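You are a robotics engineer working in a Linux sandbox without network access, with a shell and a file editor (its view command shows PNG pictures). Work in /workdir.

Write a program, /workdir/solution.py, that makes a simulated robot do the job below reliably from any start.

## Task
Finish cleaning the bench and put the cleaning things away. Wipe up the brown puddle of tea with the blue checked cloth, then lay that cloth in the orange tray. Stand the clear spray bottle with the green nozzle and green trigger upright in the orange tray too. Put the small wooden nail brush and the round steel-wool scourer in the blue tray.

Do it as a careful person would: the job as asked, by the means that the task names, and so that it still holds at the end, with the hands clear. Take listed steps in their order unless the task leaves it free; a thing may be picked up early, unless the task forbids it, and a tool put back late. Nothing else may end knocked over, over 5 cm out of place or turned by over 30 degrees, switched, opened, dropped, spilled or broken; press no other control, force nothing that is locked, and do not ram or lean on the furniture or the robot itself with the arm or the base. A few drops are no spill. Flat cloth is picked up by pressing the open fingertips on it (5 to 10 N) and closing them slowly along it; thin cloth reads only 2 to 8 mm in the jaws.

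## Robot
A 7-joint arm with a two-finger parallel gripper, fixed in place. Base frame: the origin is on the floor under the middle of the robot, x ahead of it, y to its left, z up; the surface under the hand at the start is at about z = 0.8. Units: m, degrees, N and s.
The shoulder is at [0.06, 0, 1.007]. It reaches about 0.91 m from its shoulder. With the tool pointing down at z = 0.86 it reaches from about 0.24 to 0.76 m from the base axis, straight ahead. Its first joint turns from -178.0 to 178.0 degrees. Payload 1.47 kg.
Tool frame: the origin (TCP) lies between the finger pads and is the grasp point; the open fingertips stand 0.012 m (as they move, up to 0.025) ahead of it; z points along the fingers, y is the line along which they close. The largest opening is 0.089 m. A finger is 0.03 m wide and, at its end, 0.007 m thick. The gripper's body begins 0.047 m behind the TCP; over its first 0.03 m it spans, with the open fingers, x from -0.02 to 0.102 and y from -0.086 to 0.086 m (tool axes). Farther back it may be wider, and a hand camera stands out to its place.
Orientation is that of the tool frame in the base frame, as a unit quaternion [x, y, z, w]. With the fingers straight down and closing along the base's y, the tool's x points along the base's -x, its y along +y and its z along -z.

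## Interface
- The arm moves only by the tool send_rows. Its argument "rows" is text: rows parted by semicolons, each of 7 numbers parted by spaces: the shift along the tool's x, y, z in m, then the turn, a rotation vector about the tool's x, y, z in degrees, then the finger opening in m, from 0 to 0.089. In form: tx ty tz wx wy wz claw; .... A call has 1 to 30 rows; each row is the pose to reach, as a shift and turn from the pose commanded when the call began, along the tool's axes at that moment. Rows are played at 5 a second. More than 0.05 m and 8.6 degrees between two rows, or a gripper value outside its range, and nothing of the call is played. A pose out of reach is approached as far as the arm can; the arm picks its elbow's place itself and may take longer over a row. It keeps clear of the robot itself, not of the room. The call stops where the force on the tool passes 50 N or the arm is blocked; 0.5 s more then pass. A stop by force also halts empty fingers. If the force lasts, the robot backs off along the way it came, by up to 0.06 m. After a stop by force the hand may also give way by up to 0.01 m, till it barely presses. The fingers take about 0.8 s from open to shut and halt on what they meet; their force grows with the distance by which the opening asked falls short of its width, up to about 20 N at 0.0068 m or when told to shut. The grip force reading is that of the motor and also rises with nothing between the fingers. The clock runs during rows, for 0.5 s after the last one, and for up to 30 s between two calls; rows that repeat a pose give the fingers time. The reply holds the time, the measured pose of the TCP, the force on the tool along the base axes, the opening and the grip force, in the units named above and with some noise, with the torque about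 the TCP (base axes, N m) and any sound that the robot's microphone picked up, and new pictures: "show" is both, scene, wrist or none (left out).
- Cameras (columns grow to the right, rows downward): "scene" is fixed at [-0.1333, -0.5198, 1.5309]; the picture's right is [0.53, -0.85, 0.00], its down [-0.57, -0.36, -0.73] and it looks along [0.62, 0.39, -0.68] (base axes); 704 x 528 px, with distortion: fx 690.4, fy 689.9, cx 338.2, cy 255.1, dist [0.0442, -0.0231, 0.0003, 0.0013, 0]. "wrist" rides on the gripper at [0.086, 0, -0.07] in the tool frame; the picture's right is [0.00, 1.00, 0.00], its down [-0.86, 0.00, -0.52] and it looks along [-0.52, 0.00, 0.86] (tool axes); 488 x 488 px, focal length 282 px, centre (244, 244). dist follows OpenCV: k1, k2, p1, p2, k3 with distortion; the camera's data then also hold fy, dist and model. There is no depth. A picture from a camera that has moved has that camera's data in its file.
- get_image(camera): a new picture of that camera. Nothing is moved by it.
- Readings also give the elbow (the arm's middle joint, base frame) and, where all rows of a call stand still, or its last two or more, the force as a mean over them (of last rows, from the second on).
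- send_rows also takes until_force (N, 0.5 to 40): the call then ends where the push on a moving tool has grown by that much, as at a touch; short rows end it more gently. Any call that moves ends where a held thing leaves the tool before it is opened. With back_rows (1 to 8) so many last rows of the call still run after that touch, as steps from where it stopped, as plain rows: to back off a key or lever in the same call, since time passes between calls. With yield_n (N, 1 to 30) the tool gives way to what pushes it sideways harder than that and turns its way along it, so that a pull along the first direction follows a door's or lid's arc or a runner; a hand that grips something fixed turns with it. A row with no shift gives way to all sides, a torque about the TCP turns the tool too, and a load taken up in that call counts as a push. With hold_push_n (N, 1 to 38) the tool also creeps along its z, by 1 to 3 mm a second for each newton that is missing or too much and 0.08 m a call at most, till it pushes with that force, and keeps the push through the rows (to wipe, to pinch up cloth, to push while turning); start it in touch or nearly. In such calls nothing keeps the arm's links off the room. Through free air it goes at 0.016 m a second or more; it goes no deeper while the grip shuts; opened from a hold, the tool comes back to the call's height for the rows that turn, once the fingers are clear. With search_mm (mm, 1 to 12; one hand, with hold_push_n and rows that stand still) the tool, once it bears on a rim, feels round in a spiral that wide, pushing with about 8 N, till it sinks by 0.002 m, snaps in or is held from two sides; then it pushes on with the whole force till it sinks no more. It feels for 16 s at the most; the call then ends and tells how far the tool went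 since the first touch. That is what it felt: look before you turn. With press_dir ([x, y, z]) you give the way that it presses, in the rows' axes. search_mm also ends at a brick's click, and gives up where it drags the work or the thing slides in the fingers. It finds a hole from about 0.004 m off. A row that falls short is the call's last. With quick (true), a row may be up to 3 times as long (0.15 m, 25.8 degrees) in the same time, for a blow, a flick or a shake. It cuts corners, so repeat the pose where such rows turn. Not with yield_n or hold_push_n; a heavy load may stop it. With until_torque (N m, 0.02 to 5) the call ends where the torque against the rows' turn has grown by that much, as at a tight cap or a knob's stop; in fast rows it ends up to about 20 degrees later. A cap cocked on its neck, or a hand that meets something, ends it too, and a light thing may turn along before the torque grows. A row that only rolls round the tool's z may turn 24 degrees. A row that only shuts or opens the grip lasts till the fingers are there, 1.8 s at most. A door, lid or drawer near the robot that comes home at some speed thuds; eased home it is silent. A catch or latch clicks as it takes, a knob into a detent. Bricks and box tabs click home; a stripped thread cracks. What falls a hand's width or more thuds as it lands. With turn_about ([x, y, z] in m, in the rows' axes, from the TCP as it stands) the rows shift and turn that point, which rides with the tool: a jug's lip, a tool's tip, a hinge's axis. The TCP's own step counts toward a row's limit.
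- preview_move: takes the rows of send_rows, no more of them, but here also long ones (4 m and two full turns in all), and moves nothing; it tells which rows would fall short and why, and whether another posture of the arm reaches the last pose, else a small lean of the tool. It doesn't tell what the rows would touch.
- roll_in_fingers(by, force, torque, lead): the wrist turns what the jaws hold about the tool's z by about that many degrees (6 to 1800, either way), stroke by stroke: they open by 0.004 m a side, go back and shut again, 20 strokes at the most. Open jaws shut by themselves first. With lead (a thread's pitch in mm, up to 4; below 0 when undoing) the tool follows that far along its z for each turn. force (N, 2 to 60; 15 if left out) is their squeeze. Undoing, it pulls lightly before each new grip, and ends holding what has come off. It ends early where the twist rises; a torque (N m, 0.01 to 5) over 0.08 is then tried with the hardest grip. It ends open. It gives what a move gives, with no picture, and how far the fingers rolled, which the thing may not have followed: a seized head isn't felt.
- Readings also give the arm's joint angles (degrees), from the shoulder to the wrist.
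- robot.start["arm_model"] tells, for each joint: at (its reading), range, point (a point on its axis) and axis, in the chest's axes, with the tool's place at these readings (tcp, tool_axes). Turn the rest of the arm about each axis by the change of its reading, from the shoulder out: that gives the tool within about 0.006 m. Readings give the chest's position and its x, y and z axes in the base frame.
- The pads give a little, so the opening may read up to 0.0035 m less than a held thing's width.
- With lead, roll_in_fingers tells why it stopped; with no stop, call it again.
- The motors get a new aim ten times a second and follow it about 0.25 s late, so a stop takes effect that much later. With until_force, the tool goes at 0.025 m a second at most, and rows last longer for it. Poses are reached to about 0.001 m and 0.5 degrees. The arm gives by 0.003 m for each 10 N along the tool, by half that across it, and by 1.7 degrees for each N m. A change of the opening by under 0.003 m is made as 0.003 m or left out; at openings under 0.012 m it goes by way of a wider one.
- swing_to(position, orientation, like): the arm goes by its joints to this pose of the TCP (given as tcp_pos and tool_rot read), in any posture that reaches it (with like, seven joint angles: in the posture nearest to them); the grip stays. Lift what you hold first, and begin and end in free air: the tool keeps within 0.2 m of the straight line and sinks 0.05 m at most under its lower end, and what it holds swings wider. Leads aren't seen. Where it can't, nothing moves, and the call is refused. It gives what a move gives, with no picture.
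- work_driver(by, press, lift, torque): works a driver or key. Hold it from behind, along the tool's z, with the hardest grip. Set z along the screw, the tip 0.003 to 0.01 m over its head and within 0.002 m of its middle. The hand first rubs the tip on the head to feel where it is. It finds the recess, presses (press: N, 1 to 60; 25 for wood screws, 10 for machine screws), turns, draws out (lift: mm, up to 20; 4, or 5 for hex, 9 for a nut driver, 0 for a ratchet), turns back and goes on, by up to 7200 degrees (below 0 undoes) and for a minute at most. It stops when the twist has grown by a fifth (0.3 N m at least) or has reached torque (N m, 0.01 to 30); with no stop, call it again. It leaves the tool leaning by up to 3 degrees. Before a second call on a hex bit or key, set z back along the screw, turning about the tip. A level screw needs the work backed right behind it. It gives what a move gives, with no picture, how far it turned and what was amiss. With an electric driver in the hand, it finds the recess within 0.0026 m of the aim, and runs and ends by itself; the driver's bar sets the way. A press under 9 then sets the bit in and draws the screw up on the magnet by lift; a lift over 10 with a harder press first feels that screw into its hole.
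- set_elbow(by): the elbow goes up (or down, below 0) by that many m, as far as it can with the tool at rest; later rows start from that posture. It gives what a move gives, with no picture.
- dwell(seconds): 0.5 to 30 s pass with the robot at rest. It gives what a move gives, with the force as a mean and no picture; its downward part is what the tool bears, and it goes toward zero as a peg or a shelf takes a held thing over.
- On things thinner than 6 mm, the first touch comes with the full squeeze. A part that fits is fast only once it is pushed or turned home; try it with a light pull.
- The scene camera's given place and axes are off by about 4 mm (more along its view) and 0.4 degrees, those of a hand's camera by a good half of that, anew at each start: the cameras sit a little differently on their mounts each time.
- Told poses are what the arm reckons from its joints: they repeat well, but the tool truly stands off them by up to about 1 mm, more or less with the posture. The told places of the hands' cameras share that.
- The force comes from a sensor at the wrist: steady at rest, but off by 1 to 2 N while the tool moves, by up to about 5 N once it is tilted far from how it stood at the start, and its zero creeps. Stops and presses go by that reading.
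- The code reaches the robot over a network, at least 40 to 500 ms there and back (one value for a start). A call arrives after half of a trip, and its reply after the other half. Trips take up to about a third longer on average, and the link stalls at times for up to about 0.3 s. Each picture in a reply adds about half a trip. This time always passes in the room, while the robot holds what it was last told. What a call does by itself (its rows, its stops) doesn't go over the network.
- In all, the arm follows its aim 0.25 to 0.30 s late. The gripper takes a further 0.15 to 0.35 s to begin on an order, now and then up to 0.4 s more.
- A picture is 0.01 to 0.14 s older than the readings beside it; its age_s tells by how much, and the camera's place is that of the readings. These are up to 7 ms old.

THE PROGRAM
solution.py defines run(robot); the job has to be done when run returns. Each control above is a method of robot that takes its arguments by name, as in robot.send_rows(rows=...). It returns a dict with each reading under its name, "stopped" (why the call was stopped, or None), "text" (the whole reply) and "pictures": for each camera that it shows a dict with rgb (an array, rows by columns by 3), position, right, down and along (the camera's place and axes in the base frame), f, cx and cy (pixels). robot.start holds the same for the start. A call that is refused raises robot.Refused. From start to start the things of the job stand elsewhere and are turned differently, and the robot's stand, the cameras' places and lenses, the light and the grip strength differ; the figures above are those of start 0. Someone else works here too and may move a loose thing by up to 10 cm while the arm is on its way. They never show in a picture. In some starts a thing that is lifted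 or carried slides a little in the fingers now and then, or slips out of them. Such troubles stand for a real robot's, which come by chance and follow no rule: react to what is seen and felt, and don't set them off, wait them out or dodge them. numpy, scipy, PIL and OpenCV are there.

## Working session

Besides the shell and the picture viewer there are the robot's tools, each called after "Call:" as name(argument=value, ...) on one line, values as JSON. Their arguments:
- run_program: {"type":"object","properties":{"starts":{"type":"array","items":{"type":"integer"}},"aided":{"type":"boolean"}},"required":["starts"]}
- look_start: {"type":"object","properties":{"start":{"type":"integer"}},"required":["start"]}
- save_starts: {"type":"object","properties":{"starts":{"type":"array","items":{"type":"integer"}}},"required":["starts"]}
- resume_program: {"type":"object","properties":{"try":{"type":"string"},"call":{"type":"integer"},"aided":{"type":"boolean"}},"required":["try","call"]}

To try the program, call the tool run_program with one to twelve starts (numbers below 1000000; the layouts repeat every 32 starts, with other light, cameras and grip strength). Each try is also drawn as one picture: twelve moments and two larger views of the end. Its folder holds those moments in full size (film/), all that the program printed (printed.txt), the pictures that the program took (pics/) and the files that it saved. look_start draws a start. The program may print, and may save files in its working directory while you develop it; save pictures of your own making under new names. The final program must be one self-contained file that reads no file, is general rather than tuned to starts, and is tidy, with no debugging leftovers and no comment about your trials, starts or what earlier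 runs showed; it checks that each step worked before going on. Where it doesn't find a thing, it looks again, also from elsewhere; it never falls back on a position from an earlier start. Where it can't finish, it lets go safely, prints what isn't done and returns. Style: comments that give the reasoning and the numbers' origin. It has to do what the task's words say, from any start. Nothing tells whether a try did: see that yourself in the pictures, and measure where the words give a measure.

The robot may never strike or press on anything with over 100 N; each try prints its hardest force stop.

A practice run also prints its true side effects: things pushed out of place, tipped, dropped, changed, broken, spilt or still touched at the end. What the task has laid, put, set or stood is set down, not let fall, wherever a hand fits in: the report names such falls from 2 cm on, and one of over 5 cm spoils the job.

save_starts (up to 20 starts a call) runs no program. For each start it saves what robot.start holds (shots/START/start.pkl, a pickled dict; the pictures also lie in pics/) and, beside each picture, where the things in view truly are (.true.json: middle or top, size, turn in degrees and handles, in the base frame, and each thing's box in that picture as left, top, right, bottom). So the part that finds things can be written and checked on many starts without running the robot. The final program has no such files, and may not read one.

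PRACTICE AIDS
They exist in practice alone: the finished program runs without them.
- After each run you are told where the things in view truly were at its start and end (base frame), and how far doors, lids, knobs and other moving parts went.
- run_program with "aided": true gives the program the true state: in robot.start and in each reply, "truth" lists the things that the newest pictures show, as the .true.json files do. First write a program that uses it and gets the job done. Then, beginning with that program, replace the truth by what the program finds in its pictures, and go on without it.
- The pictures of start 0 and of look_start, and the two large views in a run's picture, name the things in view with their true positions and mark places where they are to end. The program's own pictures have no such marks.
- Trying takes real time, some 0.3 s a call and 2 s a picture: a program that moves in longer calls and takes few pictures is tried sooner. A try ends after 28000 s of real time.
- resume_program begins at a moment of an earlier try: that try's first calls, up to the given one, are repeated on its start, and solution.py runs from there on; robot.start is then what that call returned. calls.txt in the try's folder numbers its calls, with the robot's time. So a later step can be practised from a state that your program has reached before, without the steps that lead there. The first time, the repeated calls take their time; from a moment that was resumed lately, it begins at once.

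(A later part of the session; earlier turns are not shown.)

```bash
cd /workdir; cat src/a_head.py src/b_see.py
```

```text
"""Wipe up the tea, then put the cloth, the spray bottle, the nail brush and the scourer in their trays.

Everything is found with the wrist camera, which is the better calibrated of the two and can be
taken to wherever it sees well.  The file has four parts: seeing (colour maps, and outlines of known
size fitted to them), the room (what the arm must keep clear of), moving (a model of the arm that
tries out poses and paths before they are sent) and the job itself.
Lengths are in m, forces in N and angles in degrees, all in the base frame unless said otherwise.
"""
import contextlib
import math
from dataclasses import dataclass, replace

import cv2
import numpy as np
from scipy import ndimage, spatial
from scipy.spatial.transform import Rotation

UP = np.array([0.0, 0.0, 1.0])
SHOULDER = np.array([0.06, 0.0])     # from the robot's data
BENCH = 0.8                          # from the robot's data; every set-down is ended by touch
OPEN = 0.089                         # largest opening of the jaws

# The things' measured sizes.
TRAY_OUTER = np.array([0.135, 0.113])      # half length and half width, at the rim
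TRAY_INNER = np.array([0.115, 0.093])      # the same at the floor
TRAY_FLOOR = BENCH + 0.004
TRAY_RIM = BENCH + 0.053
SCOURER_RADIUS = 0.037
BOTTLE_RADIUS = 0.04

SLIDE = 0.02                         # how far a thing sinks when it slides in the jaws
CARRY_HEIGHT = SLIDE + 0.005         # of a load over the bench: low, so that a slip is no long fall


class Mishap(Exception):
    """Something did not go as planned; the step is begun again from a fresh look."""


class Lost(Mishap):
    """A thing was not seen from anywhere."""


@dataclass
class Thing:
    """Where something stands: its middle, its turn, and how well the pictures bear that out."""
    xy: np.ndarray
    yaw: float = 0.0
    score: float = 1.0
    fallen: bool = False
    patch: np.ndarray = None      # the points that a flat thing covers

    def place(self, local, z=0.0):
        """Points given in the thing's own axes, in the base frame."""
        return np.asarray(local) @ spin(self.yaw).T + [*self.xy, z]

    def local(self, points):
        """The x and y of base-frame points in the thing's own axes."""
        return (np.asarray(points)[..., :2] - self.xy) @ spin(self.yaw)[:2, :2]


def spin(yaw):
    """Rotation matrices about the vertical."""
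    return Rotation.from_rotvec(np.multiply.outer(yaw, UP), degrees=True).as_matrix()


def ramp(x, low, high):
    """A soft threshold: 0 below low, 1 above high."""
    return np.clip((x - low) / (high - low), 0.0, 1.0)


def norm(v):
    return np.linalg.norm(v, axis=-1)


def wrap(angle, period=360.0):
    return (angle + period / 2) % period - period / 2


def azimuth(xy):
    """The direction of a place as seen from the shoulder."""
    offset = np.asarray(xy)[..., :2] - SHOULDER
    return np.degrees(np.arctan2(offset[..., 1], offset[..., 0]))


def radius(xy):
    return norm(np.asarray(xy)[..., :2] - SHOULDER)


def polar(direction, distance, z):
    return np.array([*SHOULDER, z]) + distance * spin(direction)[:, 0]


def box_distance(xy, half):
    """Signed distance from a rectangle round the origin: below zero inside."""
    beyond = np.abs(xy) - half
    return norm(np.maximum(beyond, 0.0)) + np.minimum(beyond.max(-1), 0.0)


def grid(centre, half, step, z=0.0):
    """A level square of points, indexed [x, y]."""
    ticks = np.arange(-round(half / step), round(half / step) + 1) * step
    x, y = np.meshgrid(centre[0] + ticks, centre[1] + ticks, indexing="ij")
    return np.stack([x, y, np.full_like(x, z)], -1).astype(np.float32)


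def circle(size, z, count):
    return [(size * math.cos(a), size * math.sin(a), z) for a in np.arange(count) * 2 * math.pi / count]


def ball_points(balls, margin):
    """Points on the surface of balls (x, y, z, radius), grown by a margin."""
    ways = circle(1.0, 0.0, 8) + circle(0.7, 0.7, 4) + circle(0.7, -0.7, 4)
    return np.concatenate([balls[:, :3] + (balls[:, 3:] + margin) * way for way in ways])


def fingertip(gap):
    """How far the fingertips stand ahead of the TCP: the fingers swing forward as they close."""
    return float(np.interp(gap, [0.0, 0.03, 0.055, 0.075, OPEN], [0.025, 0.025, 0.022, 0.017, 0.012]))


# ---------------------------------------------------------------------------------------- seeing

class View:
    """One wrist picture, as maps (0 to 1) of how much each pixel looks like each material."""

    def __init__(self, picture, tcp, tool, gap, load=None, bench=None):
        self.bench = bench        # the bench's colour in the last picture that showed enough of it
        self.eye = np.array(picture["position"], np.float32)
        self.axes = np.array([picture["right"], picture["down"], picture["along"]], np.float32)
        self.focal = np.array([picture["f"], picture.get("fy", picture["f"])], np.float32)
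        self.centre = np.array([picture["cx"], picture["cy"]], np.float32)
        self.radial = picture.get("dist", (0.0, 0.0))[:2]
        rgb = np.asarray(picture["rgb"], np.float32)
        self.hidden = self._hand_mask(rgb.shape[:2], tcp, tool, gap, load)
        self.maps = self._materials(rgb)
        for image in self.maps.values():
            image[self.hidden] = np.nan

    def project(self, points):
        """Pixel places of points; those behind the camera come out far off the picture."""
        seen = (np.asarray(points, np.float32) - self.eye) @ self.axes.T
        flat = np.clip(seen[..., :2] / np.maximum(seen[..., 2:], 1e-3), -2.0, 2.0)
        flat[seen[..., 2] < 1e-3] = 2.0
        square = (flat ** 2).sum(-1, keepdims=True)
        flat *= 1 + self.radial[0] * square + self.radial[1] * square ** 2
        return flat * self.focal + self.centre

    def sample(self, image, points):
        """A map's values at points (a 2-D array of them); NaN where the picture does not show them."""
        return cv2.remap(image, self.project(points), None, cv2.INTER_LINEAR,
                         borderMode=cv2.BORDER_CONSTANT, borderValue=math.nan)

    def share(self, material, on, off=None):
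        """The mean of a material's map over the points that show, less that over their partners in `off`."""
        values = self.sample(self.maps[material], on[None])
        if off is not None:
            values -= self.sample(self.maps[material], off[None])
        return np.nansum(values) / max(np.isfinite(values).sum(), 1)

    def cover(self, mask, points):
        """Fill the outline of some points in a mask."""
        cv2.fillConvexPoly(mask, cv2.convexHull(self.project(points).astype(np.int32)), 1)

    def _hand_mask(self, shape, tcp, tool, gap, load):
        """The pixels that the hand and its load cover, with room for the mount's error."""
        mask = np.zeros(shape, np.uint8)
        parts = [] if load is None else [ball_points(load.balls, 0.01)]
        tip = fingertip(gap)
        for side in (-1, 1):
            inner = gap / 2 - 0.003
            finger = [(x, side * (inner + y), tip + z) for x in (-0.018, 0.018)
                      for y, z in ((0, 0.003), (0.012, 0.003), (0.021, -0.01), (0.023, -0.056), (0, -0.056))]
            link = [(x, side * y, z) for x in (-0.013, 0.013)
                    for y, z in ((inner, tip - 0.036), (inner + 0.024, tip - 0.036),
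                                 (0.053 + 0.4 * gap, -0.037 - 0.2 * gap), (0.03, -0.065))]
            parts += [finger, link]
        for part in parts:
            self.cover(mask, np.array(part) @ tool.T + tcp)
        mask[round(0.905 * shape[0]):] = 1        # the gripper's body fills the lowest rows
        return mask > 0

    def _materials(self, rgb):
        """Colours are taken as log ratios to the grey bench in the same picture.

        That cancels exposure and colour cast.  Each threshold lies between the values measured on
        the material (red, blue, light; given beside it) and those of its nearest look-alike.
        """
        log = np.log(cv2.GaussianBlur(rgb, (0, 0), 0.8) + 8)
        red, blue, light = log[..., 0] - log[..., 1], log[..., 2] - log[..., 1], log[..., 1]
        grey = (np.hypot(red, blue) < 0.25) & (light > math.log(60)) & ~self.hidden
        if grey.mean() > 0.1 or self.bench is None:       # from inside a tray, next to no bench shows
            self.bench = [np.median(channel[grey if grey.any() else ~self.hidden]) for channel in (red, blue, light)]
        red, blue, light = red - self.bench[0], blue - self.bench[1], light - self.bench[2]
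        chroma = np.hypot(red, blue)
        neutral = 1 - ramp(chroma, 0.12, 0.22)
        speckle = cv2.GaussianBlur(np.abs(light - cv2.GaussianBlur(light, (0, 0), 2.5)), (0, 0), 3)
        maps = {
            # orange tray: 0.6 to 0.8, -0.2 to -0.4, any; red cloth: 0.45, -0.03, -0.5
            "orange": ramp(red, 0.28, 0.45) * ramp(-blue, 0.06, 0.14) * (1 - ramp(-blue, 0.6, 0.8)),
            # blue plastic: -0.5, 0.6 to 0.8, -0.5
            "blue": ramp(blue, 0.25, 0.5),
            # blue checks: -0.06, 0.15 to 0.45, -0.4
            "checks": ramp(blue, 0.07, 0.15) * (1 - ramp(blue, 0.48, 0.58)) * (1 - ramp(-red, 0.3, 0.42)),
            # tea: 0.07, -0.19, -0.26
            "tea": (ramp(-blue, 0.07, 0.12) * (1 - ramp(-blue, 0.33, 0.42)) * ramp(red, -0.05, 0.0)
                    * (1 - ramp(red, 0.13, 0.18)) * ramp(-light, 0.0, 0.1)),
            # wood: 0.22, -0.28, 0; the big yellow brush: 0.15, -0.65
            "wood": (ramp(red, 0.1, 0.16) * (1 - ramp(red, 0.33, 0.42))
                     * ramp(-blue, 0.15, 0.22) * (1 - ramp(-blue, 0.42, 0.52))),
            # the nail brush's bristles, with wood showing between them: 0.08 to 0.19, -0.06 to -0.17, -0.44
            "bristles": (ramp(red, 0.03, 0.07) * (1 - ramp(red, 0.25, 0.33)) * ramp(-blue, 0.0, 0.04)
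                         * (1 - ramp(-blue, 0.19, 0.24)) * ramp(-light, 0.1, 0.25)),
            # steel wool: 0, 0, -0.6, and speckled, which shadows are not
            "steel": (cv2.GaussianBlur(neutral, (0, 0), 1.5) * ramp(speckle, 0.03, 0.06)
                      * ramp(-cv2.GaussianBlur(light, (0, 0), 2), 0.15, 0.35)),
            # trigger and nozzle: -0.85 to -1.2 in both; the sponge's top: -0.5, -0.3
            "green": ramp(-red, 0.3, 0.65) * ramp(-blue, 0.3, 0.65),
            # spray heads: 0, 0.05, 0.35 to 0.5
            "white": neutral * ramp(light, 0.15, 0.3),
            # anything that is neither bench nor a shadow on it
            "other": np.maximum(ramp(chroma, 0.12, 0.2), ramp(light, 0.16, 0.26)),
        }
        maps["brush"] = np.minimum(maps["wood"] + maps["bristles"], 1.0)
        # in the orange tray, whatever is neither orange nor glare is cloth
        maps["fabric"] = (1 - maps["orange"]) * (1 - ramp(cv2.GaussianBlur(light, (0, 0), 2), -0.22, -0.02))
        maps["tea"][light > 0.25] = np.nan       # a lamp's glare hides what is under it
        return {name: image.astype(np.float32) for name, image in maps.items()}


def fuse(views, material, points, unseen=0.0):
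    """The mean of a material's map over all views that show each point."""
    samples = np.array([view.sample(view.maps[material], points) for view in views])
    count = np.isfinite(samples).sum(0)
    return np.where(count > 0, np.nansum(samples, 0) / np.maximum(count, 1), unseen).astype(np.float32)


def within_reach(points):
    """Between the robot's own column and the farthest that the fingers get at the bench's height."""
    return (radius(points) > 0.19) & (radius(points) < 0.9)


class Outline:
    """A thing's known shape: points that should show a material, and points beside them that should not.

    Each part is (material, weight, points on, points off), in the thing's own axes with z in the base
    frame.  The score is the weighted mean on less the mean off: 1 for a perfect fit, 0 for none.
    """

    def __init__(self, parts, period, least, fallen=False):
        self.period = period      # the turn that repeats the shape
        self.least = least        # the score to pass: midway between the thing's and its best look-alike's
        self.fallen = fallen
        self.parts = [(material, np.array([*on, *off], float),
                       weight * np.array([1 / len(on)] * len(on) + [-1 / len(off)] * len(off)))
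                      for material, weight, on, off in parts]
        self.extent = max(norm(points[:, :2]).max() for _, points, _ in self.parts)

    def find(self, views, centre=SHOULDER, half=1.0, allowed=within_reach):
        """The best fit within a square, or None where nothing fits well enough."""
        return self.confirm(views, self._search(views, centre, half, allowed))

    def _search(self, views, centre, half, allowed):
        """Try every place, 5 mm apart, and turns that move the farthest point by 12 mm."""
        step = 0.005
        border = math.ceil(self.extent / step) + 1
        places = grid(centre, half, step)
        wide = grid(centre, (len(places) // 2 + border) * step, step)
        layers = {}
        for material, points, _ in self.parts:
            for z in set(points[:, 2]):
                layers[material, z] = fuse(views, material, wide + np.float32(z) * UP.astype(np.float32))
        barred = -9.0 * ~allowed(places)
        best = Thing(np.array(centre), 0.0, -math.inf)
        for yaw in np.arange(0.0, self.period, math.degrees(0.012 / self.extent)):
            score = barred.astype(np.float32)
            for material, points, weights in self.parts:
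                shifts = np.round((points @ spin(yaw).T)[:, :2] / step).astype(int) + border
                for (i, j), z, weight in zip(shifts, points[:, 2], weights):
                    score += np.float32(weight) * layers[material, z][i:i + len(score), j:j + len(score)]
            peak = np.unravel_index(score.argmax(), score.shape)
            if score[peak] > best.score:
                best = Thing(places[peak][:2].astype(float), yaw, score[peak])
        return best

    def confirm(self, views, thing):
        """The best fit within about 0.015 m of an expected one, or None where nothing fits there.

        It goes to the weighted middle of the score's peak, which is flat where the points have slack.
        """
        pose = np.array([*thing.xy, thing.yaw])
        ticks = np.linspace(-1, 1, 9)
        offsets = np.stack(np.meshgrid(ticks, ticks, ticks), -1).reshape(-1, 3)
        for span in (0.008, 0.006, 0.005):
            poses = pose + offsets * [span, span, math.degrees(span / self.extent)]
            score = 0.0
            for material, points, weights in self.parts:
                placed = points @ spin(poses[:, 2]).transpose(0, 2, 1) + poses[:, None] * [1, 1, 0]
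                score = score + fuse(views, material, placed) @ weights
            pose = np.average(poses, 0, np.exp((score - score.max()) / 0.02))
        if score.max() < self.least:
            return None
        return Thing(pose[:2], wrap(pose[2], self.period), float(score.max()), self.fallen)


def rectangle(half, z, count, short=0.0):
    """Points along the four sides of a rectangle, ending short of its corners."""
    along = np.linspace(-1, 1, count)
    return ([(t * (half[0] - short), side * half[1], z) for t in along for side in (-1, 1)]
            + [(side * half[0], t * (half[1] - short), z) for t in along for side in (-1, 1)])


def strips(ys, half, z, count=5):
    """Points along some lines that run with the x axis."""
    return [(x, y, z) for x in np.linspace(-half, half, count) for y in ys]


def tray_outline(material):
    """The rim's outer edge, which is the tray's outline from above because its walls slope in."""
    on = rectangle(TRAY_OUTER - 0.005, TRAY_RIM, 9, 0.02) + rectangle(TRAY_OUTER - 0.014, TRAY_RIM, 4, 0.02)
    return Outline([(material, 1.0, on, rectangle(TRAY_OUTER + 0.005, TRAY_RIM, 9, 0.03))], 180.0, 0.45)


def bottle_outline(material, foot, least):
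    """A clear spray bottle is known by its top alone.  Its x runs from its axis toward the nozzle."""
    def beside(points, y):
        return [(x, side * y, z) for x, _, z in points for side in (-1, 1)]

    nozzle, head = foot + 0.264, foot + 0.262
    coloured = [(0.051, 0, nozzle), (0.059, 0, nozzle), (0.062, 0, foot + 0.222),
                (0.072, 0, foot + 0.215), (0.084, 0, foot + 0.207)]
    collar = [(0, side * 0.015, foot + 0.207) for side in (-1, 1)]
    white = [(x, y, head) for x in (-0.025, -0.01, 0.01, 0.025, 0.038) for y in (-0.004, 0.004)]
    not_coloured = beside(coloured[2:], 0.014) + beside(collar, 0.027) + [(0.104, 0, foot + 0.207), (0.03, 0, head)]
    not_white = beside(white[::2], 0.019) + [(0.055, 0, nozzle), (-0.052, 0, head)]
    return Outline([(material, 0.6, coloured + collar, not_coloured), ("white", 0.4, white, not_white)],
                   360.0, least)


ORANGE_TRAY = tray_outline("orange")
BLUE_TRAY = tray_outline("blue")
GREEN_BOTTLE = bottle_outline("green", BENCH, 0.55)
# From right above, the head hides the trigger and lies grey in the hand's shadow: nozzle and collar remain.
GREEN_TOP = Outline([("green", 0.6, [(x, y, BENCH + 0.268) for x in (0.05, 0.056) for y in (-0.004, 0.004)],
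                      [(0.054, y, BENCH + 0.266) for y in (-0.012, 0.012)]
                      + [(0.04, y, BENCH + 0.27) for y in (-0.003, 0.003)]),
                     ("green", 0.4, [(x, y, BENCH + 0.212) for x in (-0.004, 0.004) for y in (-0.017, 0.017)],
                      [(0, y, BENCH + 0.212) for y in (-0.024, 0.024)])], 360.0, 0.45)
BLUE_BOTTLE = bottle_outline("blue", TRAY_FLOOR, 0.2)      # blue before blue: a weaker contrast
# The brush's wooden back is its upper 0.02 m; the scourer is widest half way up.
BRUSH = Outline([("wood", 1.0, rectangle((0.041, 0.012), BENCH + 0.026, 5, 0.004)
                  + strips((-0.004, 0.004), 0.028, BENCH + 0.03),
                  rectangle((0.055, 0.026), BENCH + 0.026, 5, 0.012))], 180.0, 0.75)
# On its side, the brush shows the edge of its back, and toward its own +y the bristles.
BRUSH_SIDE = Outline([("wood", 0.8, strips((-0.012, -0.002), 0.04, BENCH + 0.03),
                       strips((-0.024, 0.01), 0.035, BENCH + 0.03) + strips((-0.012, -0.002), 0.056, BENCH + 0.03, 2)),
                      ("steel", 0.2, strips((0.009, 0.013), 0.034, BENCH + 0.028),
                       strips((-0.023, -0.027), 0.034, BENCH + 0.028))], 360.0, 0.75, fallen=True)
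BRUSH_UPTURNED = Outline([("brush", 0.6, rectangle((0.041, 0.012), BENCH + 0.02, 5, 0.004),
                           rectangle((0.056, 0.028), BENCH + 0.02, 5, 0.012)),
                          ("bristles", 0.4, strips((-0.005, 0.005), 0.028, BENCH + 0.026),
                           strips((-0.03, 0.03), 0.028, BENCH + 0.02))], 180.0, 0.8, fallen=True)
# From afar, the scourer's frayed edge takes on the colour of what it lies on.
SCOURER = Outline([("steel", 1.0, circle(0.024, BENCH + 0.02, 16), circle(0.046, BENCH + 0.02, 16))], 1.0, 0.76)
SCOURER_NEAR = Outline([("steel", 1.0, circle(0.03, BENCH + 0.02, 16) + circle(0.016, BENCH + 0.02, 8),
                         circle(0.047, BENCH + 0.02, 16))], 1.0, 0.45)


def disc(width):
    return cv2.getStructuringElement(cv2.MORPH_ELLIPSE, (width, width))


def patches(views, material, z, centre, half, step, level, smallest):
    """The connected patches of a material on a level, as arrays of points, the largest first.

    Anything narrower than `smallest` is dropped: the edges of other colours blend into thin false lines.
    """
    points = grid(centre, half, step, z)
    found = cv2.GaussianBlur(fuse(views, material, points), (0, 0), smallest / step / 4) > level
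    found = ndimage.binary_opening(found, disc(round(smallest / step) | 1))
    labels, count = ndimage.label(ndimage.binary_fill_holes(found))
    return sorted((points[labels == k + 1][:, :2].astype(float) for k in range(count)), key=len, reverse=True)
```

```bash
cd /workdir; cat src/c_room.py src/d_move.py
```

```text
# -------------------------------------------------------------------------------------- the room

# Shapes are sets of balls (x, y, z, radius) in a thing's own axes, with z up from its foot.
BOTTLE_BALLS = np.array(
    [(*point, 0.01) for point in circle(0.03, 0.01, 8)]                                         # foot
    + [(0, 0, 0.04, 0.04), (0, 0, 0.062, 0.04), (0, 0, 0.085, 0.04), (0, 0, 0.108, 0.04)]       # body
    + [(0, 0, 0.135, 0.032), (0, 0, 0.165, 0.023), (0, 0, 0.19, 0.023), (0, 0, 0.21, 0.021)]    # neck
    + [(0, 0, 0.235, 0.017), (-0.008, 0, 0.257, 0.018), (0.012, 0, 0.257, 0.018), (0.032, 0, 0.257, 0.018),
       (-0.032, 0, 0.262, 0.01), (0.056, 0, 0.264, 0.011)]                                      # head
    + [(0.047, 0, 0.234, 0.012), (0.066, 0, 0.219, 0.01), (0.086, 0, 0.205, 0.009)])            # trigger
BRUSH_BALLS = np.array([(x, y, z, 0.009) for x in (-0.039, -0.02, 0.0, 0.02, 0.039)
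                        for y in (-0.009, 0.009) for z in (0.009, 0.025)])
SCOURER_BALLS = np.array([(*point, 0.0175) for point in circle(0.0195, 0.0175, 8)])
# The pinched cloth hangs as a bundle 0.11 long and 0.045 wide, 0.07 below the TCP.
BUNDLE_BALLS = np.array([(x, 0, z, 0.024) for x in (-0.036, -0.012, 0.012, 0.036) for z in (0.024, 0.045)])
BUNDLE_DROP = 0.07


def standing(balls, thing, foot):
    """A shape's balls in the base frame."""
    return np.column_stack([thing.place(balls[:, :3], foot), balls[:, 3]])


class Room:
    """What the arm must keep clear of: the trays, the things of known shape, and all other clutter."""

    CELL = 0.008      # of the clutter map
    FAR = 0.13        # distances beyond this make no difference

    def __init__(self):
        self.trays = {}
        self.balls = {}
        self.corner = self.field = None

    def distance(self, points):
        """How far points are from the nearest thing (the bench apart); below zero inside one."""
        flat = points.reshape(-1, 3).astype(np.float32)
        nearest = np.full(len(flat), self.FAR, np.float32)
        if self.field is not None:
            nearest = ndimage.map_coordinates(self.field, ((flat - self.corner) / self.CELL).T, order=1, cval=self.FAR)
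        low = flat[:, 2] < TRAY_RIM + self.FAR
        for tray in self.trays.values():
            xy, z = tray.local(flat[low]), flat[low, 2]
            slope = 0.009 * ramp(z, TRAY_FLOOR, TRAY_RIM)        # the walls lean out to a rim 0.01 wide
            sideways = np.maximum(box_distance(xy, TRAY_OUTER), -box_distance(xy, TRAY_INNER) + slope)
            nearest[low] = np.minimum(nearest[low], box_distance(np.column_stack([sideways, z - TRAY_RIM]) + 1, 1.0))
        for balls in self.balls.values():
            middle = balls[:, :3].mean(0)
            near = norm(flat - middle) < (norm(balls[:, :3] - middle) + balls[:, 3]).max() + self.FAR
            apart = spatial.distance.cdist(flat[near], balls[:, :3]) - balls[:, 3]
            nearest[near] = np.minimum(nearest[near], apart.min(1))
        return nearest.reshape(points.shape[:-1])

    def map_clutter(self, views, flat_things):
        """Carve out the space through which the views see the bench; the rest may be solid.

        The known things are left out of the vote, as they have better models.  What remains is
        taken as solid from its top down, because the hand only ever comes from above.
        """
        hulls = [tray.place(rectangle(TRAY_OUTER + 0.008, z, 2)) for tray in self.trays.values()
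                 for z in (BENCH, TRAY_RIM)]
        hulls += [ball_points(balls, 0.007) for balls in self.balls.values()]
        hulls += [np.concatenate([np.insert(patch, 2, BENCH, 1) + way for way in circle(0.015, 0.0, 8)])
                  for patch in flat_things]
        low_votes, high_votes = [], []
        for view in views:
            known = np.zeros(view.hidden.shape, np.uint8)
            for hull in hulls:
                view.cover(known, hull)
            # White bottles are grey where shaded: closing joins their labels, highlights and caps.
            vote = cv2.morphologyEx(np.nan_to_num(view.maps["other"]) * (1 - known), cv2.MORPH_CLOSE, disc(21))
            # A known thing may hide something low behind it.  Thin high parts need slack to be hit at all.
            low_votes.append(np.where(known | view.hidden, np.float32(np.nan), vote))
            high_votes.append(np.where(view.hidden, np.float32(np.nan), cv2.dilate(vote, disc(5))))
        cells = grid(SHOULDER, 1.0, self.CELL, BENCH)
        heights = np.arange(0.0, 0.42, self.CELL)
        top = np.full(cells.shape[:2], -1.0)
        possible = radius(cells) > 0.15               # nearer in is the robot's own column
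        for z in heights[heights < 0.29][1:]:         # the tallest bottles measure 0.275 m
            votes = low_votes if z < 0.06 else high_votes
            samples = np.array([view.sample(vote, cells + z * UP) for view, vote in zip(views, votes)])
            count = np.isfinite(samples).sum(0)
            solid = possible & (count >= 3) & (np.nansum(samples, 0) > 0.76 * count)
            top[ndimage.binary_opening(solid, np.ones((2, 2)))] = z
            if z < 0.06 <= z + self.CELL:             # nothing floats; a trigger overhangs by 0.05 m at most
                possible = ndimage.distance_transform_edt(top < 0) * self.CELL < 0.055
        solid = heights <= top[..., None]
        field = ndimage.distance_transform_edt(~solid) + solid - 0.5
        field -= ndimage.distance_transform_edt(solid)
        self.corner, self.field = cells[0, 0], np.minimum(field * self.CELL, self.FAR).astype(np.float32)


# ---------------------------------------------------------------------------------------- moving
# A pose is (x, y, z, yaw, lean, roll) of the TCP.  With all three angles at zero the fingers point
# down and the camera's side of the hand faces +x; lean tips the fingers toward the camera's side.

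def frames(poses):
    """The tool's axes, as the columns of a matrix, at each pose."""
    poses = np.asarray(poses, float)
    turns = Rotation.from_euler("ZYX", poses[..., 3:].reshape(-1, 3) * [1, -1, 1], degrees=True)
    return turns.as_matrix().reshape(*poses.shape[:-1], 3, 3) * [1, -1, -1]


def shifted(poses, shift):
    """Poses moved without being turned."""
    return poses + np.concatenate([shift, np.zeros_like(shift)], -1)


def carried(points, poses):
    """Points given in the tool's axes, in the base frame at each pose."""
    return points[:, :3] @ np.swapaxes(frames(poses), -1, -2) + np.asarray(poses)[..., None, :3]


def lowest(balls, poses):
    """The height of the lowest point of balls that ride on the tool."""
    return (carried(balls, poses)[..., 2] - balls[:, 3]).min(-1)


def span(moves):
    """The length of moves, a turn counting as the arc that the camera on its stalk sweeps."""
    return norm(moves[..., :3]) + np.radians(norm(moves[..., 3:])) * 0.12


def finger_balls(gap):
    tip = fingertip(gap)
    return np.array([(x, side * (gap / 2 + y), tip - back, size) for side in (-1, 1)
                     for y, back, size, xs in ((0.0035, 0.005, 0.005, (-0.0105, -0.0035, 0.0035, 0.0105)),
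                                               (0.007, 0.017, 0.008, (-0.008, 0.008)),
                                               (0.007, 0.031, 0.008, (-0.008, 0.008))) for x in xs])


def hand_balls(gap):
    """The whole hand, measured from pictures; all but the fingers has 0.005 m added for safety."""
    knuckle = np.array([0, gap / 2 + 0.009, fingertip(gap) - 0.046, 0.012])
    corner = np.array([0, 0.04 + 0.38 * gap, -0.044 - 0.27 * gap, 0.011])
    root = np.array([0, 0.035, -0.09, 0.011])
    links = [ball * [1, side, 1, 1] for side in (-1, 1)
             for ball in (knuckle, (knuckle + corner) / 2, corner, (corner + root) / 2)]
    body = [(0, y, z, size) for z, size, ys in ((-0.072, 0.028, (-0.025, 0, 0.025)), (-0.1, 0.034, (-0.018, 0.018)),
                                                (-0.13, 0.038, (-0.014, 0.014))) for y in ys]
    flange = [(0, 0, z, 0.041) for z in (-0.165, -0.205, -0.245)] + [(0, -0.05, -0.165, 0.011)]
    camera = [(0.093, 0, -0.082, 0.02), (0.065, 0, -0.1, 0.014), (-0.042, 0, -0.09, 0.02), (-0.042, 0, -0.108, 0.02)]
    return np.vstack([finger_balls(gap), np.array(links + body + flange + camera) + [0, 0, 0, 0.005]])


@dataclass
class Load:
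    """A thing in the jaws: its balls, its middle and its upward axis, all in the tool's axes."""
    balls: np.ndarray
    middle: np.ndarray
    upward: np.ndarray
    slide: float              # how much lower it may come to hang without that being known

    @property
    def envelope(self):
        """Its balls, and the lowest of them once more where a slide would leave them."""
        height = self.balls[:, :3] @ self.upward
        bottom = self.balls[height < height.min() + 0.005]
        return np.vstack([self.balls, bottom - np.append(self.slide * self.upward, 0.0)])

    @classmethod
    def grasped(cls, balls, thing, foot, pose, slide=SLIDE):
        tool = frames(pose)
        inside = (thing.place(balls[:, :3], foot) - pose[:3]) @ tool
        middle = (thing.place([0, 0, balls[:, 2].mean()], foot) - pose[:3]) @ tool
        return cls(np.column_stack([inside, balls[:, 3]]), middle, tool[2], slide)


class Arm:
    """The arm's kinematics, for many postures at once.  Joint angles are in radians here."""

    # Radii of the balls in `links`, from pictures of the arm, with 0.01 m added for the posture's doubt.
    RADII = np.array([0.042, 0.042, 0.043, 0.043, 0.045, 0.047, 0.05, 0.05, 0.055, 0.06, 0.06, 0.06]) + 0.01

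    def __init__(self, start):
        model, chest = start["arm_model"], np.array(start["chest axes"])
        self.points = np.array(model["point"]) @ chest + start["chest position"]
        self.axes = np.array(model["axis"]) @ chest
        self.axes /= norm(self.axes)[:, None]
        self.tcp = np.array(model["tcp"]) @ chest + start["chest position"]
        self.tool = (np.array(model["tool_axes"]) @ chest).T
        self.angles, self.limits = np.radians(model["at"]), np.radians(model["range"])

    def forward(self, joints):
        """A point on each joint's axis, each axis, the TCP and the tool's axes."""
        turn, shift = np.tile(np.eye(3), (len(joints), 1, 1)), np.zeros((len(joints), 3))
        points, axes = [], []
        for point, axis, angle in zip(self.points, self.axes, (joints - self.angles).T[..., None, None]):
            points.append(turn @ point + shift)
            axes.append(turn @ axis)
            cross = np.cross(np.eye(3), axis)
            turn = turn @ (np.eye(3) + np.sin(angle) * cross + (1 - np.cos(angle)) * (cross @ cross))
            shift = points[-1] - turn @ point
        return np.stack(points, 1), np.stack(axes, 1), turn @ self.tcp + shift, turn @ self.tool

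    def follow(self, joints, paths):
        """The postures along paths, with the least joint motion, as the arm's own controller takes them."""
        joints = np.tile(joints, (len(paths), 1))
        postures = []
        for goal, goal_tool in zip(paths[..., :3].swapaxes(0, 1), frames(paths).swapaxes(0, 1)):
            for _ in range(2):
                points, axes, tcp, tool = self.forward(joints)
                jacobian = np.concatenate([np.cross(axes, tcp[:, None] - points), axes], 2)
                error = np.concatenate([goal - tcp, np.cross(tool, goal_tool, axis=1).sum(2) / 2], 1)
                damped = jacobian.swapaxes(1, 2) @ jacobian + 1e-4 * np.eye(6)
                step = (jacobian @ np.linalg.solve(damped, error[..., None]))[..., 0]
                joints = joints + step / np.maximum(1.0, np.abs(step).max(1, keepdims=True) / 0.5)
            postures.append(joints)
        return np.stack(postures, 1)

    def links(self, joints, goals):
        """Ball centres along the arm, and each posture's strain: 0 when easy, 1 or more when barred."""
        points, axes, tcp, tool = self.forward(joints)
        shoulder, elbow, wrist = points[:, 1], points[:, 3], points[:, 5]
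        across, along, aside = axes[:, 3], axes[:, 4], -axes[:, 5]        # the forearm's end lies to one side
        centres = [(wrist + tcp - 0.245 * tool[..., 2]) / 2, wrist, wrist + 0.05 * aside,
                   wrist - 0.05 * along + 0.045 * aside, wrist - 0.1 * along + 0.02 * aside,
                   wrist - 0.15 * along, wrist - 0.2 * along, wrist - 0.25 * along,
                   (wrist - 0.22 * along + elbow) / 2, elbow + 0.045 * across, elbow - 0.045 * across,
                   0.7 * elbow + 0.3 * shoulder - 0.04 * across]
        spare = np.minimum(joints - self.limits[:, 0], self.limits[:, 1] - joints).min(1)
        strain = np.max([ramp(norm(tcp - goals[:, :3]), 0.001, 0.1) * 30,        # falls short
                         ramp(norm(wrist - shoulder), 0.62, 0.65) * 1.25,        # straight at 0.649 m
                         ramp(-np.degrees(joints[:, 5]), -25.0, 10.0) * 2,       # a straight wrist spins
                         ramp(-np.degrees(spare), -15.0, 9.0) * 2,               # a joint's end stop
                         ramp(-radius(goals), -0.25, -0.13) * 2], 0)             # the robot's own column
        return np.stack(centres, 1), strain


def optimise(cost, low, high, count, given=()):
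    """Sample a box, then ever closer round the best samples.  Returns the best samples, best first.

    Only the best of each cell in a grid over the first three axes stays in the race.  That keeps
    second-best regions alive, to be refined and offered too.
    """
    random = np.random.default_rng(0)
    low, high = np.array(low, float), np.array(high, float)
    samples, costs = np.empty((0, len(low))), np.empty(0)
    fresh = np.vstack([*given, random.uniform(low, high, (count, len(low)))])
    for spread in np.geomspace(0.25, 0.015, 12):
        batches = np.array_split(fresh, math.ceil(len(fresh) / 250))        # small ones, to spare the memory
        samples, costs = np.vstack([samples, fresh]), np.concatenate([costs, *map(cost, batches)])
        order = np.argsort(costs)
        cells = np.floor((samples[order] - low) / (high - low + 1e-9) * 12)[:, :3]
        order = order[np.sort(np.unique(cells, axis=0, return_index=True)[1])]
        samples, costs = samples[order], costs[order]
        parents = samples[(len(samples) * random.random(count // 3) ** 4).astype(int)]      # mostly the better ones
        steps = random.normal(0, spread, parents.shape) * random.random((len(parents), 1))
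        fresh = np.clip(parents + steps * (high - low), low, high)
    return samples


def resample(corners, count):
    """Evenly spaced poses along a chain of straight moves, without the first."""
    along = np.concatenate([[0.0], np.cumsum(span(np.diff(corners, axis=0)) + 1e-9)])
    marks = np.linspace(0, along[-1], count + 1)[1:]
    return np.column_stack([np.interp(marks, along, column) for column in corners.T])


class Hand:
    """The real arm: sends poses as rows, and keeps the latest reading and what the jaws hold."""

    def __init__(self, robot):
        self.robot, self.reading = robot, robot.start
        self.opening, self.load = OPEN, None
        self.bench_colour = None

    @property
    def tool(self):
        return Rotation.from_quat(self.reading["tool_rot"]).as_matrix()

    @property
    def pose(self):
        angles = Rotation.from_matrix(self.tool * [1, -1, -1]).as_euler("ZYX", degrees=True)
        return self.unwound(np.array([*self.reading["tcp_pos"], *(angles * [1, -1, 1])]))

    @property
    def joints(self):
        return np.radians(self.reading["joint angles"])

    @property
    def gap(self):
        return self.reading["finger_gap"]

    @staticmethod
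    def unwound(poses):
        """The yaw is counted from "camera outward", so that no turn runs into the last joint's stop."""
        poses = np.array(poses, float)
        poses[..., 3] = azimuth(poses) + wrap(poses[..., 3] - azimuth(poses))
        return poses

    def ask(self, control, **arguments):
        """Call one of the robot's controls.  A refusal is a mishap like any other."""
        try:
            return control(**arguments)
        except self.robot.Refused as refusal:
            raise Mishap(f"the robot refused: {refusal}") from refusal

    def encode(self, poses, openings):
        """Poses as the text of rows: shifts and turns from here, in the tool's axes."""
        shifts = (np.array(poses)[:, :3] - self.reading["tcp_pos"]) @ self.tool
        turns = Rotation.from_matrix(self.tool.T @ frames(poses)).as_rotvec(degrees=True)
        for last, turn in zip(turns, turns[1:]):
            if norm(turn - last) > 180:           # past a half turn, go on round instead of flipping over
                turn *= 1 - 360 / norm(turn)
        return "; ".join(" ".join(f"{value:.5f}" for value in row)
                         for row in np.column_stack([shifts, turns, openings]))

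    def can_follow(self, path):
        """The robot's own verdict on a path.  Unlike the model of the arm, it knows the robot's stand."""
        path = path[(len(path) + 1) % 2::2]       # every other pose, to fit in one call
        verdict = self.ask(self.robot.preview_move, rows=self.encode(path, [self.opening] * len(path)))
        return "would fall short" not in verdict["text"]

    def send(self, poses, openings=None, **options):
        """Play poses as one call.  Returns why it was stopped, if it was."""
        openings = [self.opening] * len(poses) if openings is None else openings
        self.reading = self.ask(self.robot.send_rows, rows=self.encode(poses, openings), **options)
        self.opening = float(openings[-1])
        if "left the tool" in (self.reading["stopped"] or ""):
            self.load = None
        return self.reading["stopped"]

    def rows(self, corners, step):
        """Rows from here through some poses, at most `step` m and 6 degrees apart."""
        rows = [self.pose]
        for corner in corners:
            move = np.array(corner, float) - rows[-1]
            move[3] = move[3] if abs(wrap(move[3])) > 30 else wrap(move[3])
            count = max(1, math.ceil(norm(move[:3]) / step), math.ceil(np.abs(move[3:]).sum() / 6))
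            rows += list(rows[-1] + move * np.arange(1, count + 1)[:, None] / count)
        return rows[1:]

    def move(self, *corners, step=0.04, slack=0.01):
        """Go through free air.  The last row is repeated, so that the arm is at rest for a picture."""
        rows = self.rows(corners, step)
        rows.append(rows[-1])
        for first in range(0, len(rows), 28):
            if self.send(rows[first:first + 28]):
                raise Mishap(self.reading["stopped"])
        if norm(self.pose[:3] - rows[-1][:3]) > slack:
            raise Mishap("the arm fell short of its pose")

    def feel(self, goal, force, step=0.005):
        """Go slowly toward a pose.  Returns whether something was touched on the way."""
        rows = self.rows([goal], step)
        for first in range(0, len(rows), 30):
            stopped = self.send(rows[first:first + 30], until_force=force)
            if stopped and "force" not in stopped:
                raise Mishap(stopped)
            if stopped:
                return True
        return False

    def grip(self, opening, rows, **options):
        """Work the jaws evenly over so many rows, and give them three more to arrive."""
        openings = [*np.linspace(min(self.gap, OPEN), opening, rows + 1)[1:], *[opening] * 3]
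        return self.send([self.pose] * len(openings), openings, **options)

    def swing(self, pose):
        """Go by the joints, high above everything, into the posture with the elbow straight up."""
        like = [float(azimuth(pose)), -10.0, 0.0, 85.0, 0.0, 75.0, float(azimuth(pose) - pose[3])]
        with contextlib.suppress(Mishap):    # rows reach the same pose, in a less tidy posture
            self.reading = self.ask(self.robot.swing_to, position=[float(v) for v in pose[:3]], like=like,
                                    orientation=Rotation.from_matrix(frames(pose)).as_quat().tolist())
        self.move(pose, slack=math.inf)      # a picture carries its camera's place, so near enough will do

    def look(self):
        picture = self.robot.get_image(camera="wrist")["pictures"]["wrist"]
        view = View(picture, self.pose[:3], self.tool, self.gap, self.load, self.bench_colour)
        self.bench_colour = view.bench
        return view
```

```bash
cd /workdir; cat src/e_plan.py src/f_job.py
```

```text
HIGH = 1.2            # from this height of the TCP up, even a swing clears the tallest bottle (1.076)
DOUBT = 0.004         # how far off a thing's place may be, from the camera's mounting and the outlines' fit


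@dataclass
class Approach:
    """A pose of the hand, the hover pose from which it is reached in a straight line, and its merit."""
    pose: np.ndarray
    hover: np.ndarray
    cost: float
    clearance: float


class Planner:
    """Tries poses and paths on the model of the arm, and picks those with the most room."""

    def __init__(self, arm, hand, room):
        self.arm, self.hand, self.room = arm, hand, room

    def assess(self, paths, balls, checked):
        """Clearance and strain at the last so many poses of paths that begin where the arm is."""
        joints = self.arm.follow(self.hand.joints, paths)[:, -checked:]
        paths = paths[:, -checked:]
        links, strain = self.arm.links(joints.reshape(-1, 7), paths.reshape(-1, 6))
        clearance = np.minimum((self.room.distance(links) - Arm.RADII).min(-1).reshape(-1, checked),
                               (self.room.distance(carried(balls, paths)) - balls[:, 3]).min(-1))
        return clearance, strain.reshape(-1, checked)

    def approaches(self, poses_of, low, high, balls, rise, count=1200):
        """The best ways to a pose, best first.

        `poses_of` turns samples from the box (low, high) into poses and a cost of their own.  The way
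        in is searched too, anywhere from straight down to along the fingers.
        """
        def hovers(poses, slant):
            way = frames(poses)[..., 2]
            way = way / -way[:, 2:] * slant[:, None] - UP * (1 - slant[:, None])
            return shifted(poses, -rise * way)

        def tried(samples):
            poses, own_cost = poses_of(samples[:, :-1])
            poses = self.hand.unwound(poses)
            hover = hovers(poses, samples[:, -1])
            paths = np.concatenate([np.linspace(self.hand.pose, hover, 7, axis=1)[:, 1:],
                                    np.linspace(hover, poses, 5, axis=1)[:, 1:]], 1)
            clearance, strain = self.assess(paths, balls, 5)
            clearance, strain = clearance.min(1), strain.max(1)
            cost = own_cost + crowding(clearance) + 3 * strain ** 2 + 30 * np.maximum(strain - 1, 0)
            return poses, hover, cost, np.where(strain < 1, clearance, -1.0)

        best = optimise(lambda samples: tried(samples)[2], [*low, 0.0], [*high, 1.0], count)
        return [Approach(*parts) for parts in zip(*tried(best[:250]))]

    def route(self, goal, balls):
        """A path to a pose, and its least clearance.

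        A path may bulge to the side at two places and turn the hand early or late.  It goes from its
        first height to a cruising height, and from that to its last.
        """
        start, loaded = self.hand.pose, self.hand.load is not None
        low, high = BENCH + 0.03, max(HIGH, start[2], goal[2])
        underside = self.hand.load.balls if loaded else balls
        stations = int(np.clip(span(goal - start) / 0.025, 10, 40))
        share = np.linspace(0, 1, 41)

        def paths_of(samples):
            bulges = 0.25 * (samples[:, :4] * np.abs(samples[:, :4])).reshape(-1, 2, 2)
            turn_from, turn_over, height, level_by, leave_at, leave_over = samples[:, 4:].T[..., None]
            cruise = low + (high - low) * height ** 2
            paths = np.tile(np.linspace(start, goal, len(share)), (len(samples), 1, 1))
            paths[..., :2] += np.maximum(1 - np.abs(3 * share[:, None] - [1, 2]), 0) @ bulges
            paths[..., 2] = (start[2] + (cruise - start[2]) * ramp(share, 0, level_by)
                             + (goal[2] - cruise) * ramp(share, leave_at, leave_at + (1 - leave_at) * leave_over))
            turned = ramp(share, turn_from, turn_from + (1 - turn_from) * turn_over)
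            paths[..., 3:] = start[3:] + (goal - start)[3:] * turned[..., None]
            paths[:, 1:-1, 2] += np.maximum(BENCH + CARRY_HEIGHT - lowest(underside, paths[:, 1:-1]), 0)
            return paths

        def tried(samples):
            fine = paths_of(samples)
            paths = np.array([resample(path, stations) for path in fine])
            clearance, strain = self.assess(paths, balls, stations)
            each = 1 + 8 * tightness(clearance, 0.012) + 4 * strain ** 2 + 100 * np.maximum(strain - 1, 0)
            each += 4 * ramp(radius(paths), 0.62, 0.77)        # the tall bottles stand at the back of the bench
            if loaded:                                         # carried low, a thing that slips has not far to fall
                each += 40 * (lowest(underside, paths) - BENCH)
            cost = each.mean(1) * span(np.diff(fine, axis=1)).sum(1)
            return cost, paths, np.where(strain < 1, clearance, -1.0).min(1)

        straight = [0, 0, 0, 0, 0, 1, math.sqrt(max(goal[2] - low, 0) / (high - low)), 1, 0, 1]
        skimming = [[0, 0, 0, 0, 0, 0.8, 0, 0.1, leave_at, 0.3] for leave_at in (0.3, 0.5, 0.7)]
        vaulting = [[0, 0, 0, 0, 0.1, 0.8, height, 0.1, 0.9, 1] for height in (0.5, 0.7, 1)]
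        _, paths, clearances = tried(np.array([straight]))
        if not loaded and clearances[0] > 0.03 and self.hand.can_follow(paths[0]):
            return paths[0], clearances[0]
        for count in (240, 900):          # the longer search is for tight corners
            best = optimise(lambda samples: tried(samples)[0], [-1, -1, -1, -1, 0, 0.2, 0, 0.03, 0, 0.1],
                            [1, 1, 1, 1, 0.7, 1, 1, 1, 0.9, 1], count, [straight, *skimming, *vaulting])
            _, paths, clearances = tried(best[:100])
            if clearances.max() > 0:
                break
        clear = np.flatnonzero(clearances >= min(clearances.max() - 0.002, DOUBT))
        choice = next((k for k in clear if self.hand.can_follow(paths[k])), clear[0])
        return paths[choice], clearances[choice]


def crowding(clearance):
    """The cost of a clearance: it climbs steeply within the DOUBT about things' places."""
    return 2 * tightness(clearance, 0.008) + 3 * tightness(clearance, 0.003)


def tightness(clearance, scale):
    """A cost that fades with the room to spare and grows evenly with any overlap."""
    return np.exp(-np.maximum(clearance, 0.0) / scale) + np.maximum(-clearance, 0.0) / scale * 2


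# ---------------------------------------------------------------------------------- looking round

@dataclass
class Kind:
    """How one of the solid things is found and handled."""
    outlines: tuple       # as seen from afar: upright, and fallen over
    near: Outline         # upright, as seen from the hover pose
    balls: np.ndarray
    tray: str
    opening: float        # of the jaws as they come down round it: 0.015 to 0.033 more than its width
    widest: float         # the greatest reading of the jaws that hold it
    release: float        # the opening that frees it
    slide: float = SLIDE


KINDS = {
    # taken by the flat sides of its head, which read 0.027
    "bottle": Kind((GREEN_BOTTLE,), GREEN_TOP, BOTTLE_BALLS, "orange", 0.06, 0.04, 0.06),
    # slid to the fingertips, it can also tip and hang by one end
    "brush": Kind((BRUSH, BRUSH_SIDE, BRUSH_UPTURNED), BRUSH, BRUSH_BALLS, "blue", 0.058, 0.045, 0.052, 2 * SLIDE),
    # 0.074 across; the jaws squash it to 0.043
    "scourer": Kind((SCOURER,), SCOURER_NEAR, SCOURER_BALLS, "blue", OPEN, 0.072, 0.085),
}
TRAYS = {"orange": ORANGE_TRAY, "blue": BLUE_TRAY}

# What shows of a thing from close by: a material, the share of it to pass (midway between the shares with the
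# thing in its place and 0.04 m off it), points on the thing and, for a tray, points just off its rim.
RIM_MARKS = [rectangle(TRAY_OUTER + margin, TRAY_RIM, 40, 0.037 + margin) for margin in (-0.01, 0.012)]
MARKS = {
    "cloth": ("checks", 0.5, strips(np.linspace(-0.03, 0.03, 15), 0.05, BENCH + 0.008, 15)),
    "bottle": ("green", 0.07, [point for z in (0.198, 0.204, 0.21) for point in circle(0.018, BENCH + z, 16)]),
    "brush": ("brush", 0.65, strips((-0.008, -0.003), 0.04, BENCH + 0.03, 9)),
    "scourer": ("steel", 0.6, circle(0.025, BENCH + 0.025, 16)),
    "orange": ("orange", 0.25, *RIM_MARKS),
    "blue": ("blue", 0.25, *RIM_MARKS),
}


def overview(xy, aside=0.0):
    """A pose from which the camera looks straight down on a place, or from so many degrees to its side."""
    heading = float(azimuth(xy)) + aside
    return np.array([*polar(heading, np.clip(radius(xy) - 0.09, 0.28, 0.6), HIGH + 0.02), heading, 30.0, 0.0])


class Scout:
    """Takes the camera round the bench and keeps track of where things are."""

    def __init__(self, start, hand, room, planner):
        self.hand, self.room, self.planner = hand, room, planner
        self.things = {}          # where each thing was last seen
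        self.spill = None         # the middle of the puddle as first seen
        self.doubted = {}         # where a last look missed each thing
        self.surveys = 0
        camera = start["pictures"]["scene"]       # the fixed camera is aimed at the middle of the work
        position, along = np.array(camera["position"]), np.array(camera["along"])
        self.ahead = float(azimuth(position + along * (BENCH - position[2]) / along[2]))

    def find(self, name, views, centre=SHOULDER, half=1.0):
        """The best fit for a thing within a square, or None."""
        if name == "cloth":
            return self.find_cloth(views, centre, half)
        outlines = [TRAYS[name]] if name in TRAYS else KINDS[name].outlines
        fits = [outline.find(views, centre, half) for outline in outlines]
        return max(filter(None, fits), key=lambda thing: thing.score, default=None)

    def find_cloth(self, views, centre, half):
        """The largest patch of blue checks that is not part of some blue plastic thing."""
        tray = self.things.get("blue")
        for patch in patches(views, "checks", BENCH + 0.01, centre, half, 0.003, 0.35, 0.02):
            if len(patch) * 0.003 ** 2 < 0.002:       # even bundled, the cloth covers 0.005 m2
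                break
            plastic = fuse(views, "blue", np.insert(patch[::4], 2, BENCH + 0.01, 1)[None]).mean() > 0.55
            if not plastic and (tray is None or box_distance(tray.local(patch.mean(0)), TRAY_OUTER) > 0.025):
                _, (length, width), yaw = cv2.minAreaRect(patch.astype(np.float32))
                return Thing(patch.mean(0), wrap(yaw + 90 * (width > length), 180.0), patch=patch)
        return None

    def find_tea(self, views, centre, half, smallest):
        """The patches of tea on the bare bench, the largest first."""
        return [patch for patch in patches(views, "tea", BENCH, centre, half, smallest / 4, 0.4, smallest)
                if all(box_distance(tray.local(patch.mean(0)), TRAY_OUTER) > 0 for tray in self.room.trays.values())
                and self.room.distance(np.append(patch.mean(0), BENCH + 0.01)) > 0.004]

    def tea_left(self, views):
        """What is left of the puddle, down to specks 5 mm across."""
        return self.find_tea(views, self.spill, 0.16, 0.005)

    def note(self, name, thing):
        """Keep a thing's place, and its shape among what the arm must avoid."""
        self.things[name] = thing
        if name in TRAYS:
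            self.room.trays[name] = thing
        elif name in KINDS:
            self.room.balls[name] = standing(KINDS[name].balls, thing, BENCH)

    def note_blue_bottle(self, views):
        """The blue-topped bottle stays where it is, in the blue tray, and has to be worked round."""
        tray = self.things["blue"]
        bottle = BLUE_BOTTLE.find(views, tray.xy, 0.12, lambda p: box_distance(tray.local(p), TRAY_INNER) < -0.025)
        if bottle is not None:
            self.room.balls["blue bottle"] = standing(BOTTLE_BALLS, bottle, TRAY_FLOOR)

    def in_tray(self, name, tray):
        thing, tray = self.things.get(name), self.things.get(tray) or self.locate(tray)
        if thing is None:
            return False
        if thing.patch is not None:
            return (box_distance(tray.local(thing.patch), TRAY_OUTER) < 0).mean() > 0.95
        return box_distance(tray.local(thing.xy), TRAY_INNER) < -0.01

    def rise(self):
        """Bring the empty hand up clear of everything, and open it."""
        pose = self.hand.pose
        if pose[2] < HIGH - 0.01:
            goal = np.array([*polar(azimuth(pose), np.clip(radius(pose), 0.34, 0.52), HIGH), azimuth(pose), 25.0, 0.0])
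            self.hand.move(*self.planner.route(goal, hand_balls(self.hand.gap))[0], slack=0.05)
        self.hand.opening = OPEN

    def look_from(self, pose):
        self.rise()
        self.hand.swing(pose)
        return self.hand.look()

    def arc(self, directions, distance, z, lean):
        return [self.look_from(np.array([*polar(a, distance, z), a, lean, 0.0])) for a in self.ahead + directions]

    def survey(self):
        """Look the bench over from a near and a far arc, find everything, and map the clutter.

        A view is 80 degrees wide, so each place shows in several.  Each further survey is wider and
        stands between the places of the last.
        """
        if self.surveys == 0 and self.hand.pose[2] < HIGH:      # nothing is mapped yet: straight up is the safe way
            self.hand.move(shifted(self.hand.pose, (HIGH + 0.02 - self.hand.pose[2]) * UP), slack=0.03)
        wider = 12.0 * (self.surveys % 3)
        self.surveys += 1
        views = self.arc(np.linspace(-50 - wider, 70 + wider, 5), 0.36, 1.3, 28)
        ends = [self.find(name, views) for name in ("orange", "bottle", "brush", "scourer")]
        if all(ends) and self.surveys == 1:
            directions = [azimuth(thing.xy) for thing in ends]
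            self.ahead = (min(directions) + max(directions)) / 2
        views += self.arc(np.array([70 + wider]), 0.33, 1.3, 28)
        views += self.arc(np.linspace(50 + wider, -45 - wider, 7), 0.5, 1.4, 42)
        for name in (*TRAYS, *KINDS, "cloth"):
            thing = self.find(name, views)
            if thing is not None:
                self.note(name, thing)
            elif name not in TRAYS:
                self.things.pop(name, None)
                self.room.balls.pop(name, None)
        if "blue" in self.things:
            self.note_blue_bottle(views)
        self.room.field = None
        tea = self.find_tea(views, SHOULDER, 0.9, 0.012)[:1]
        if tea and self.spill is None:
            self.spill = tea[0].mean(0)
        self.room.map_clutter(views, tea + ([self.things["cloth"].patch] if "cloth" in self.things else []))

    def look_near(self, name):
        """Look for a thing from above where it was last seen, then from either side of that."""
        last, views = self.things[name].xy, []
        for aside in (0, 14, -14):
            views.append(self.look_from(overview(last, aside)))
            thing = self.find(name, views[-1:], last, 0.25)
            if thing is not None and norm(thing.xy - last) > 0.04:      # it has moved: make sure from right above
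                thing = self.find(name, [self.look_from(overview(thing.xy))], thing.xy, 0.1)
            if thing is not None:
                return thing
        return self.find(name, views, last, 0.25)

    def locate(self, name):
        """Where a thing is now.  If it is not near its last place, the whole bench is searched again."""
        thing = self.look_near(name) if name in self.things else None
        if thing is None:
            self.survey()
            if name not in self.things:
                raise Lost(f"the {name} is nowhere to be seen")
            thing = self.look_near(name) or self.things[name]
        self.note(name, thing)
        return thing

    def look_into(self, name, aside):
        """Two views into a tray, from either side; they also fix the tray's place anew."""
        last = (self.things.get(name) or self.locate(name)).xy
        views = [self.look_from(overview(last, side * aside)) for side in (-1, 1)]
        self.note(name, self.find(name, views, last, 0.2) or self.locate(name))
        return views

    def free_floor(self):
        """Look into the orange tray.  Returns a function: how far points are from the cloths in it."""
        views = self.look_into("orange", 15)
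        tray, step = self.things["orange"], 0.002
        cells = grid((0, 0), TRAY_INNER[0], step)
        fabric = cv2.GaussianBlur(fuse(views, "fabric", tray.place(cells, TRAY_FLOOR + 0.008)), (0, 0), 2) > 0.5
        fabric = ndimage.binary_opening(fabric & (box_distance(cells[..., :2], TRAY_INNER) < 0), disc(7))
        fabric[0, 0] = True         # a corner outside the floor, for a tray with no cloth in it
        field = (ndimage.distance_transform_edt(~fabric) - ndimage.distance_transform_edt(fabric)) * step
        return lambda points: ndimage.map_coordinates(
            field, np.moveaxis((tray.local(points) - cells[0, 0, :2]) / step, -1, 0), order=1, mode="nearest")

    def is_in_place(self, name):
        """A last look from close by, since a thing may have been moved while the hand was on its way.

        A doubt is raised only once for a place: what is then found there again has not moved.
        """
        thing, (material, least, *points) = self.things[name], MARKS[name]
        least /= 2 if thing.fallen else 1         # bristles give half the share that wood does
        if self.hand.look().share(material, *(thing.place(part) for part in points)) > least:
            return True
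        doubted, self.doubted[name] = self.doubted.get(name, math.inf), thing.xy
        return norm(thing.xy - doubted) < 0.012
```

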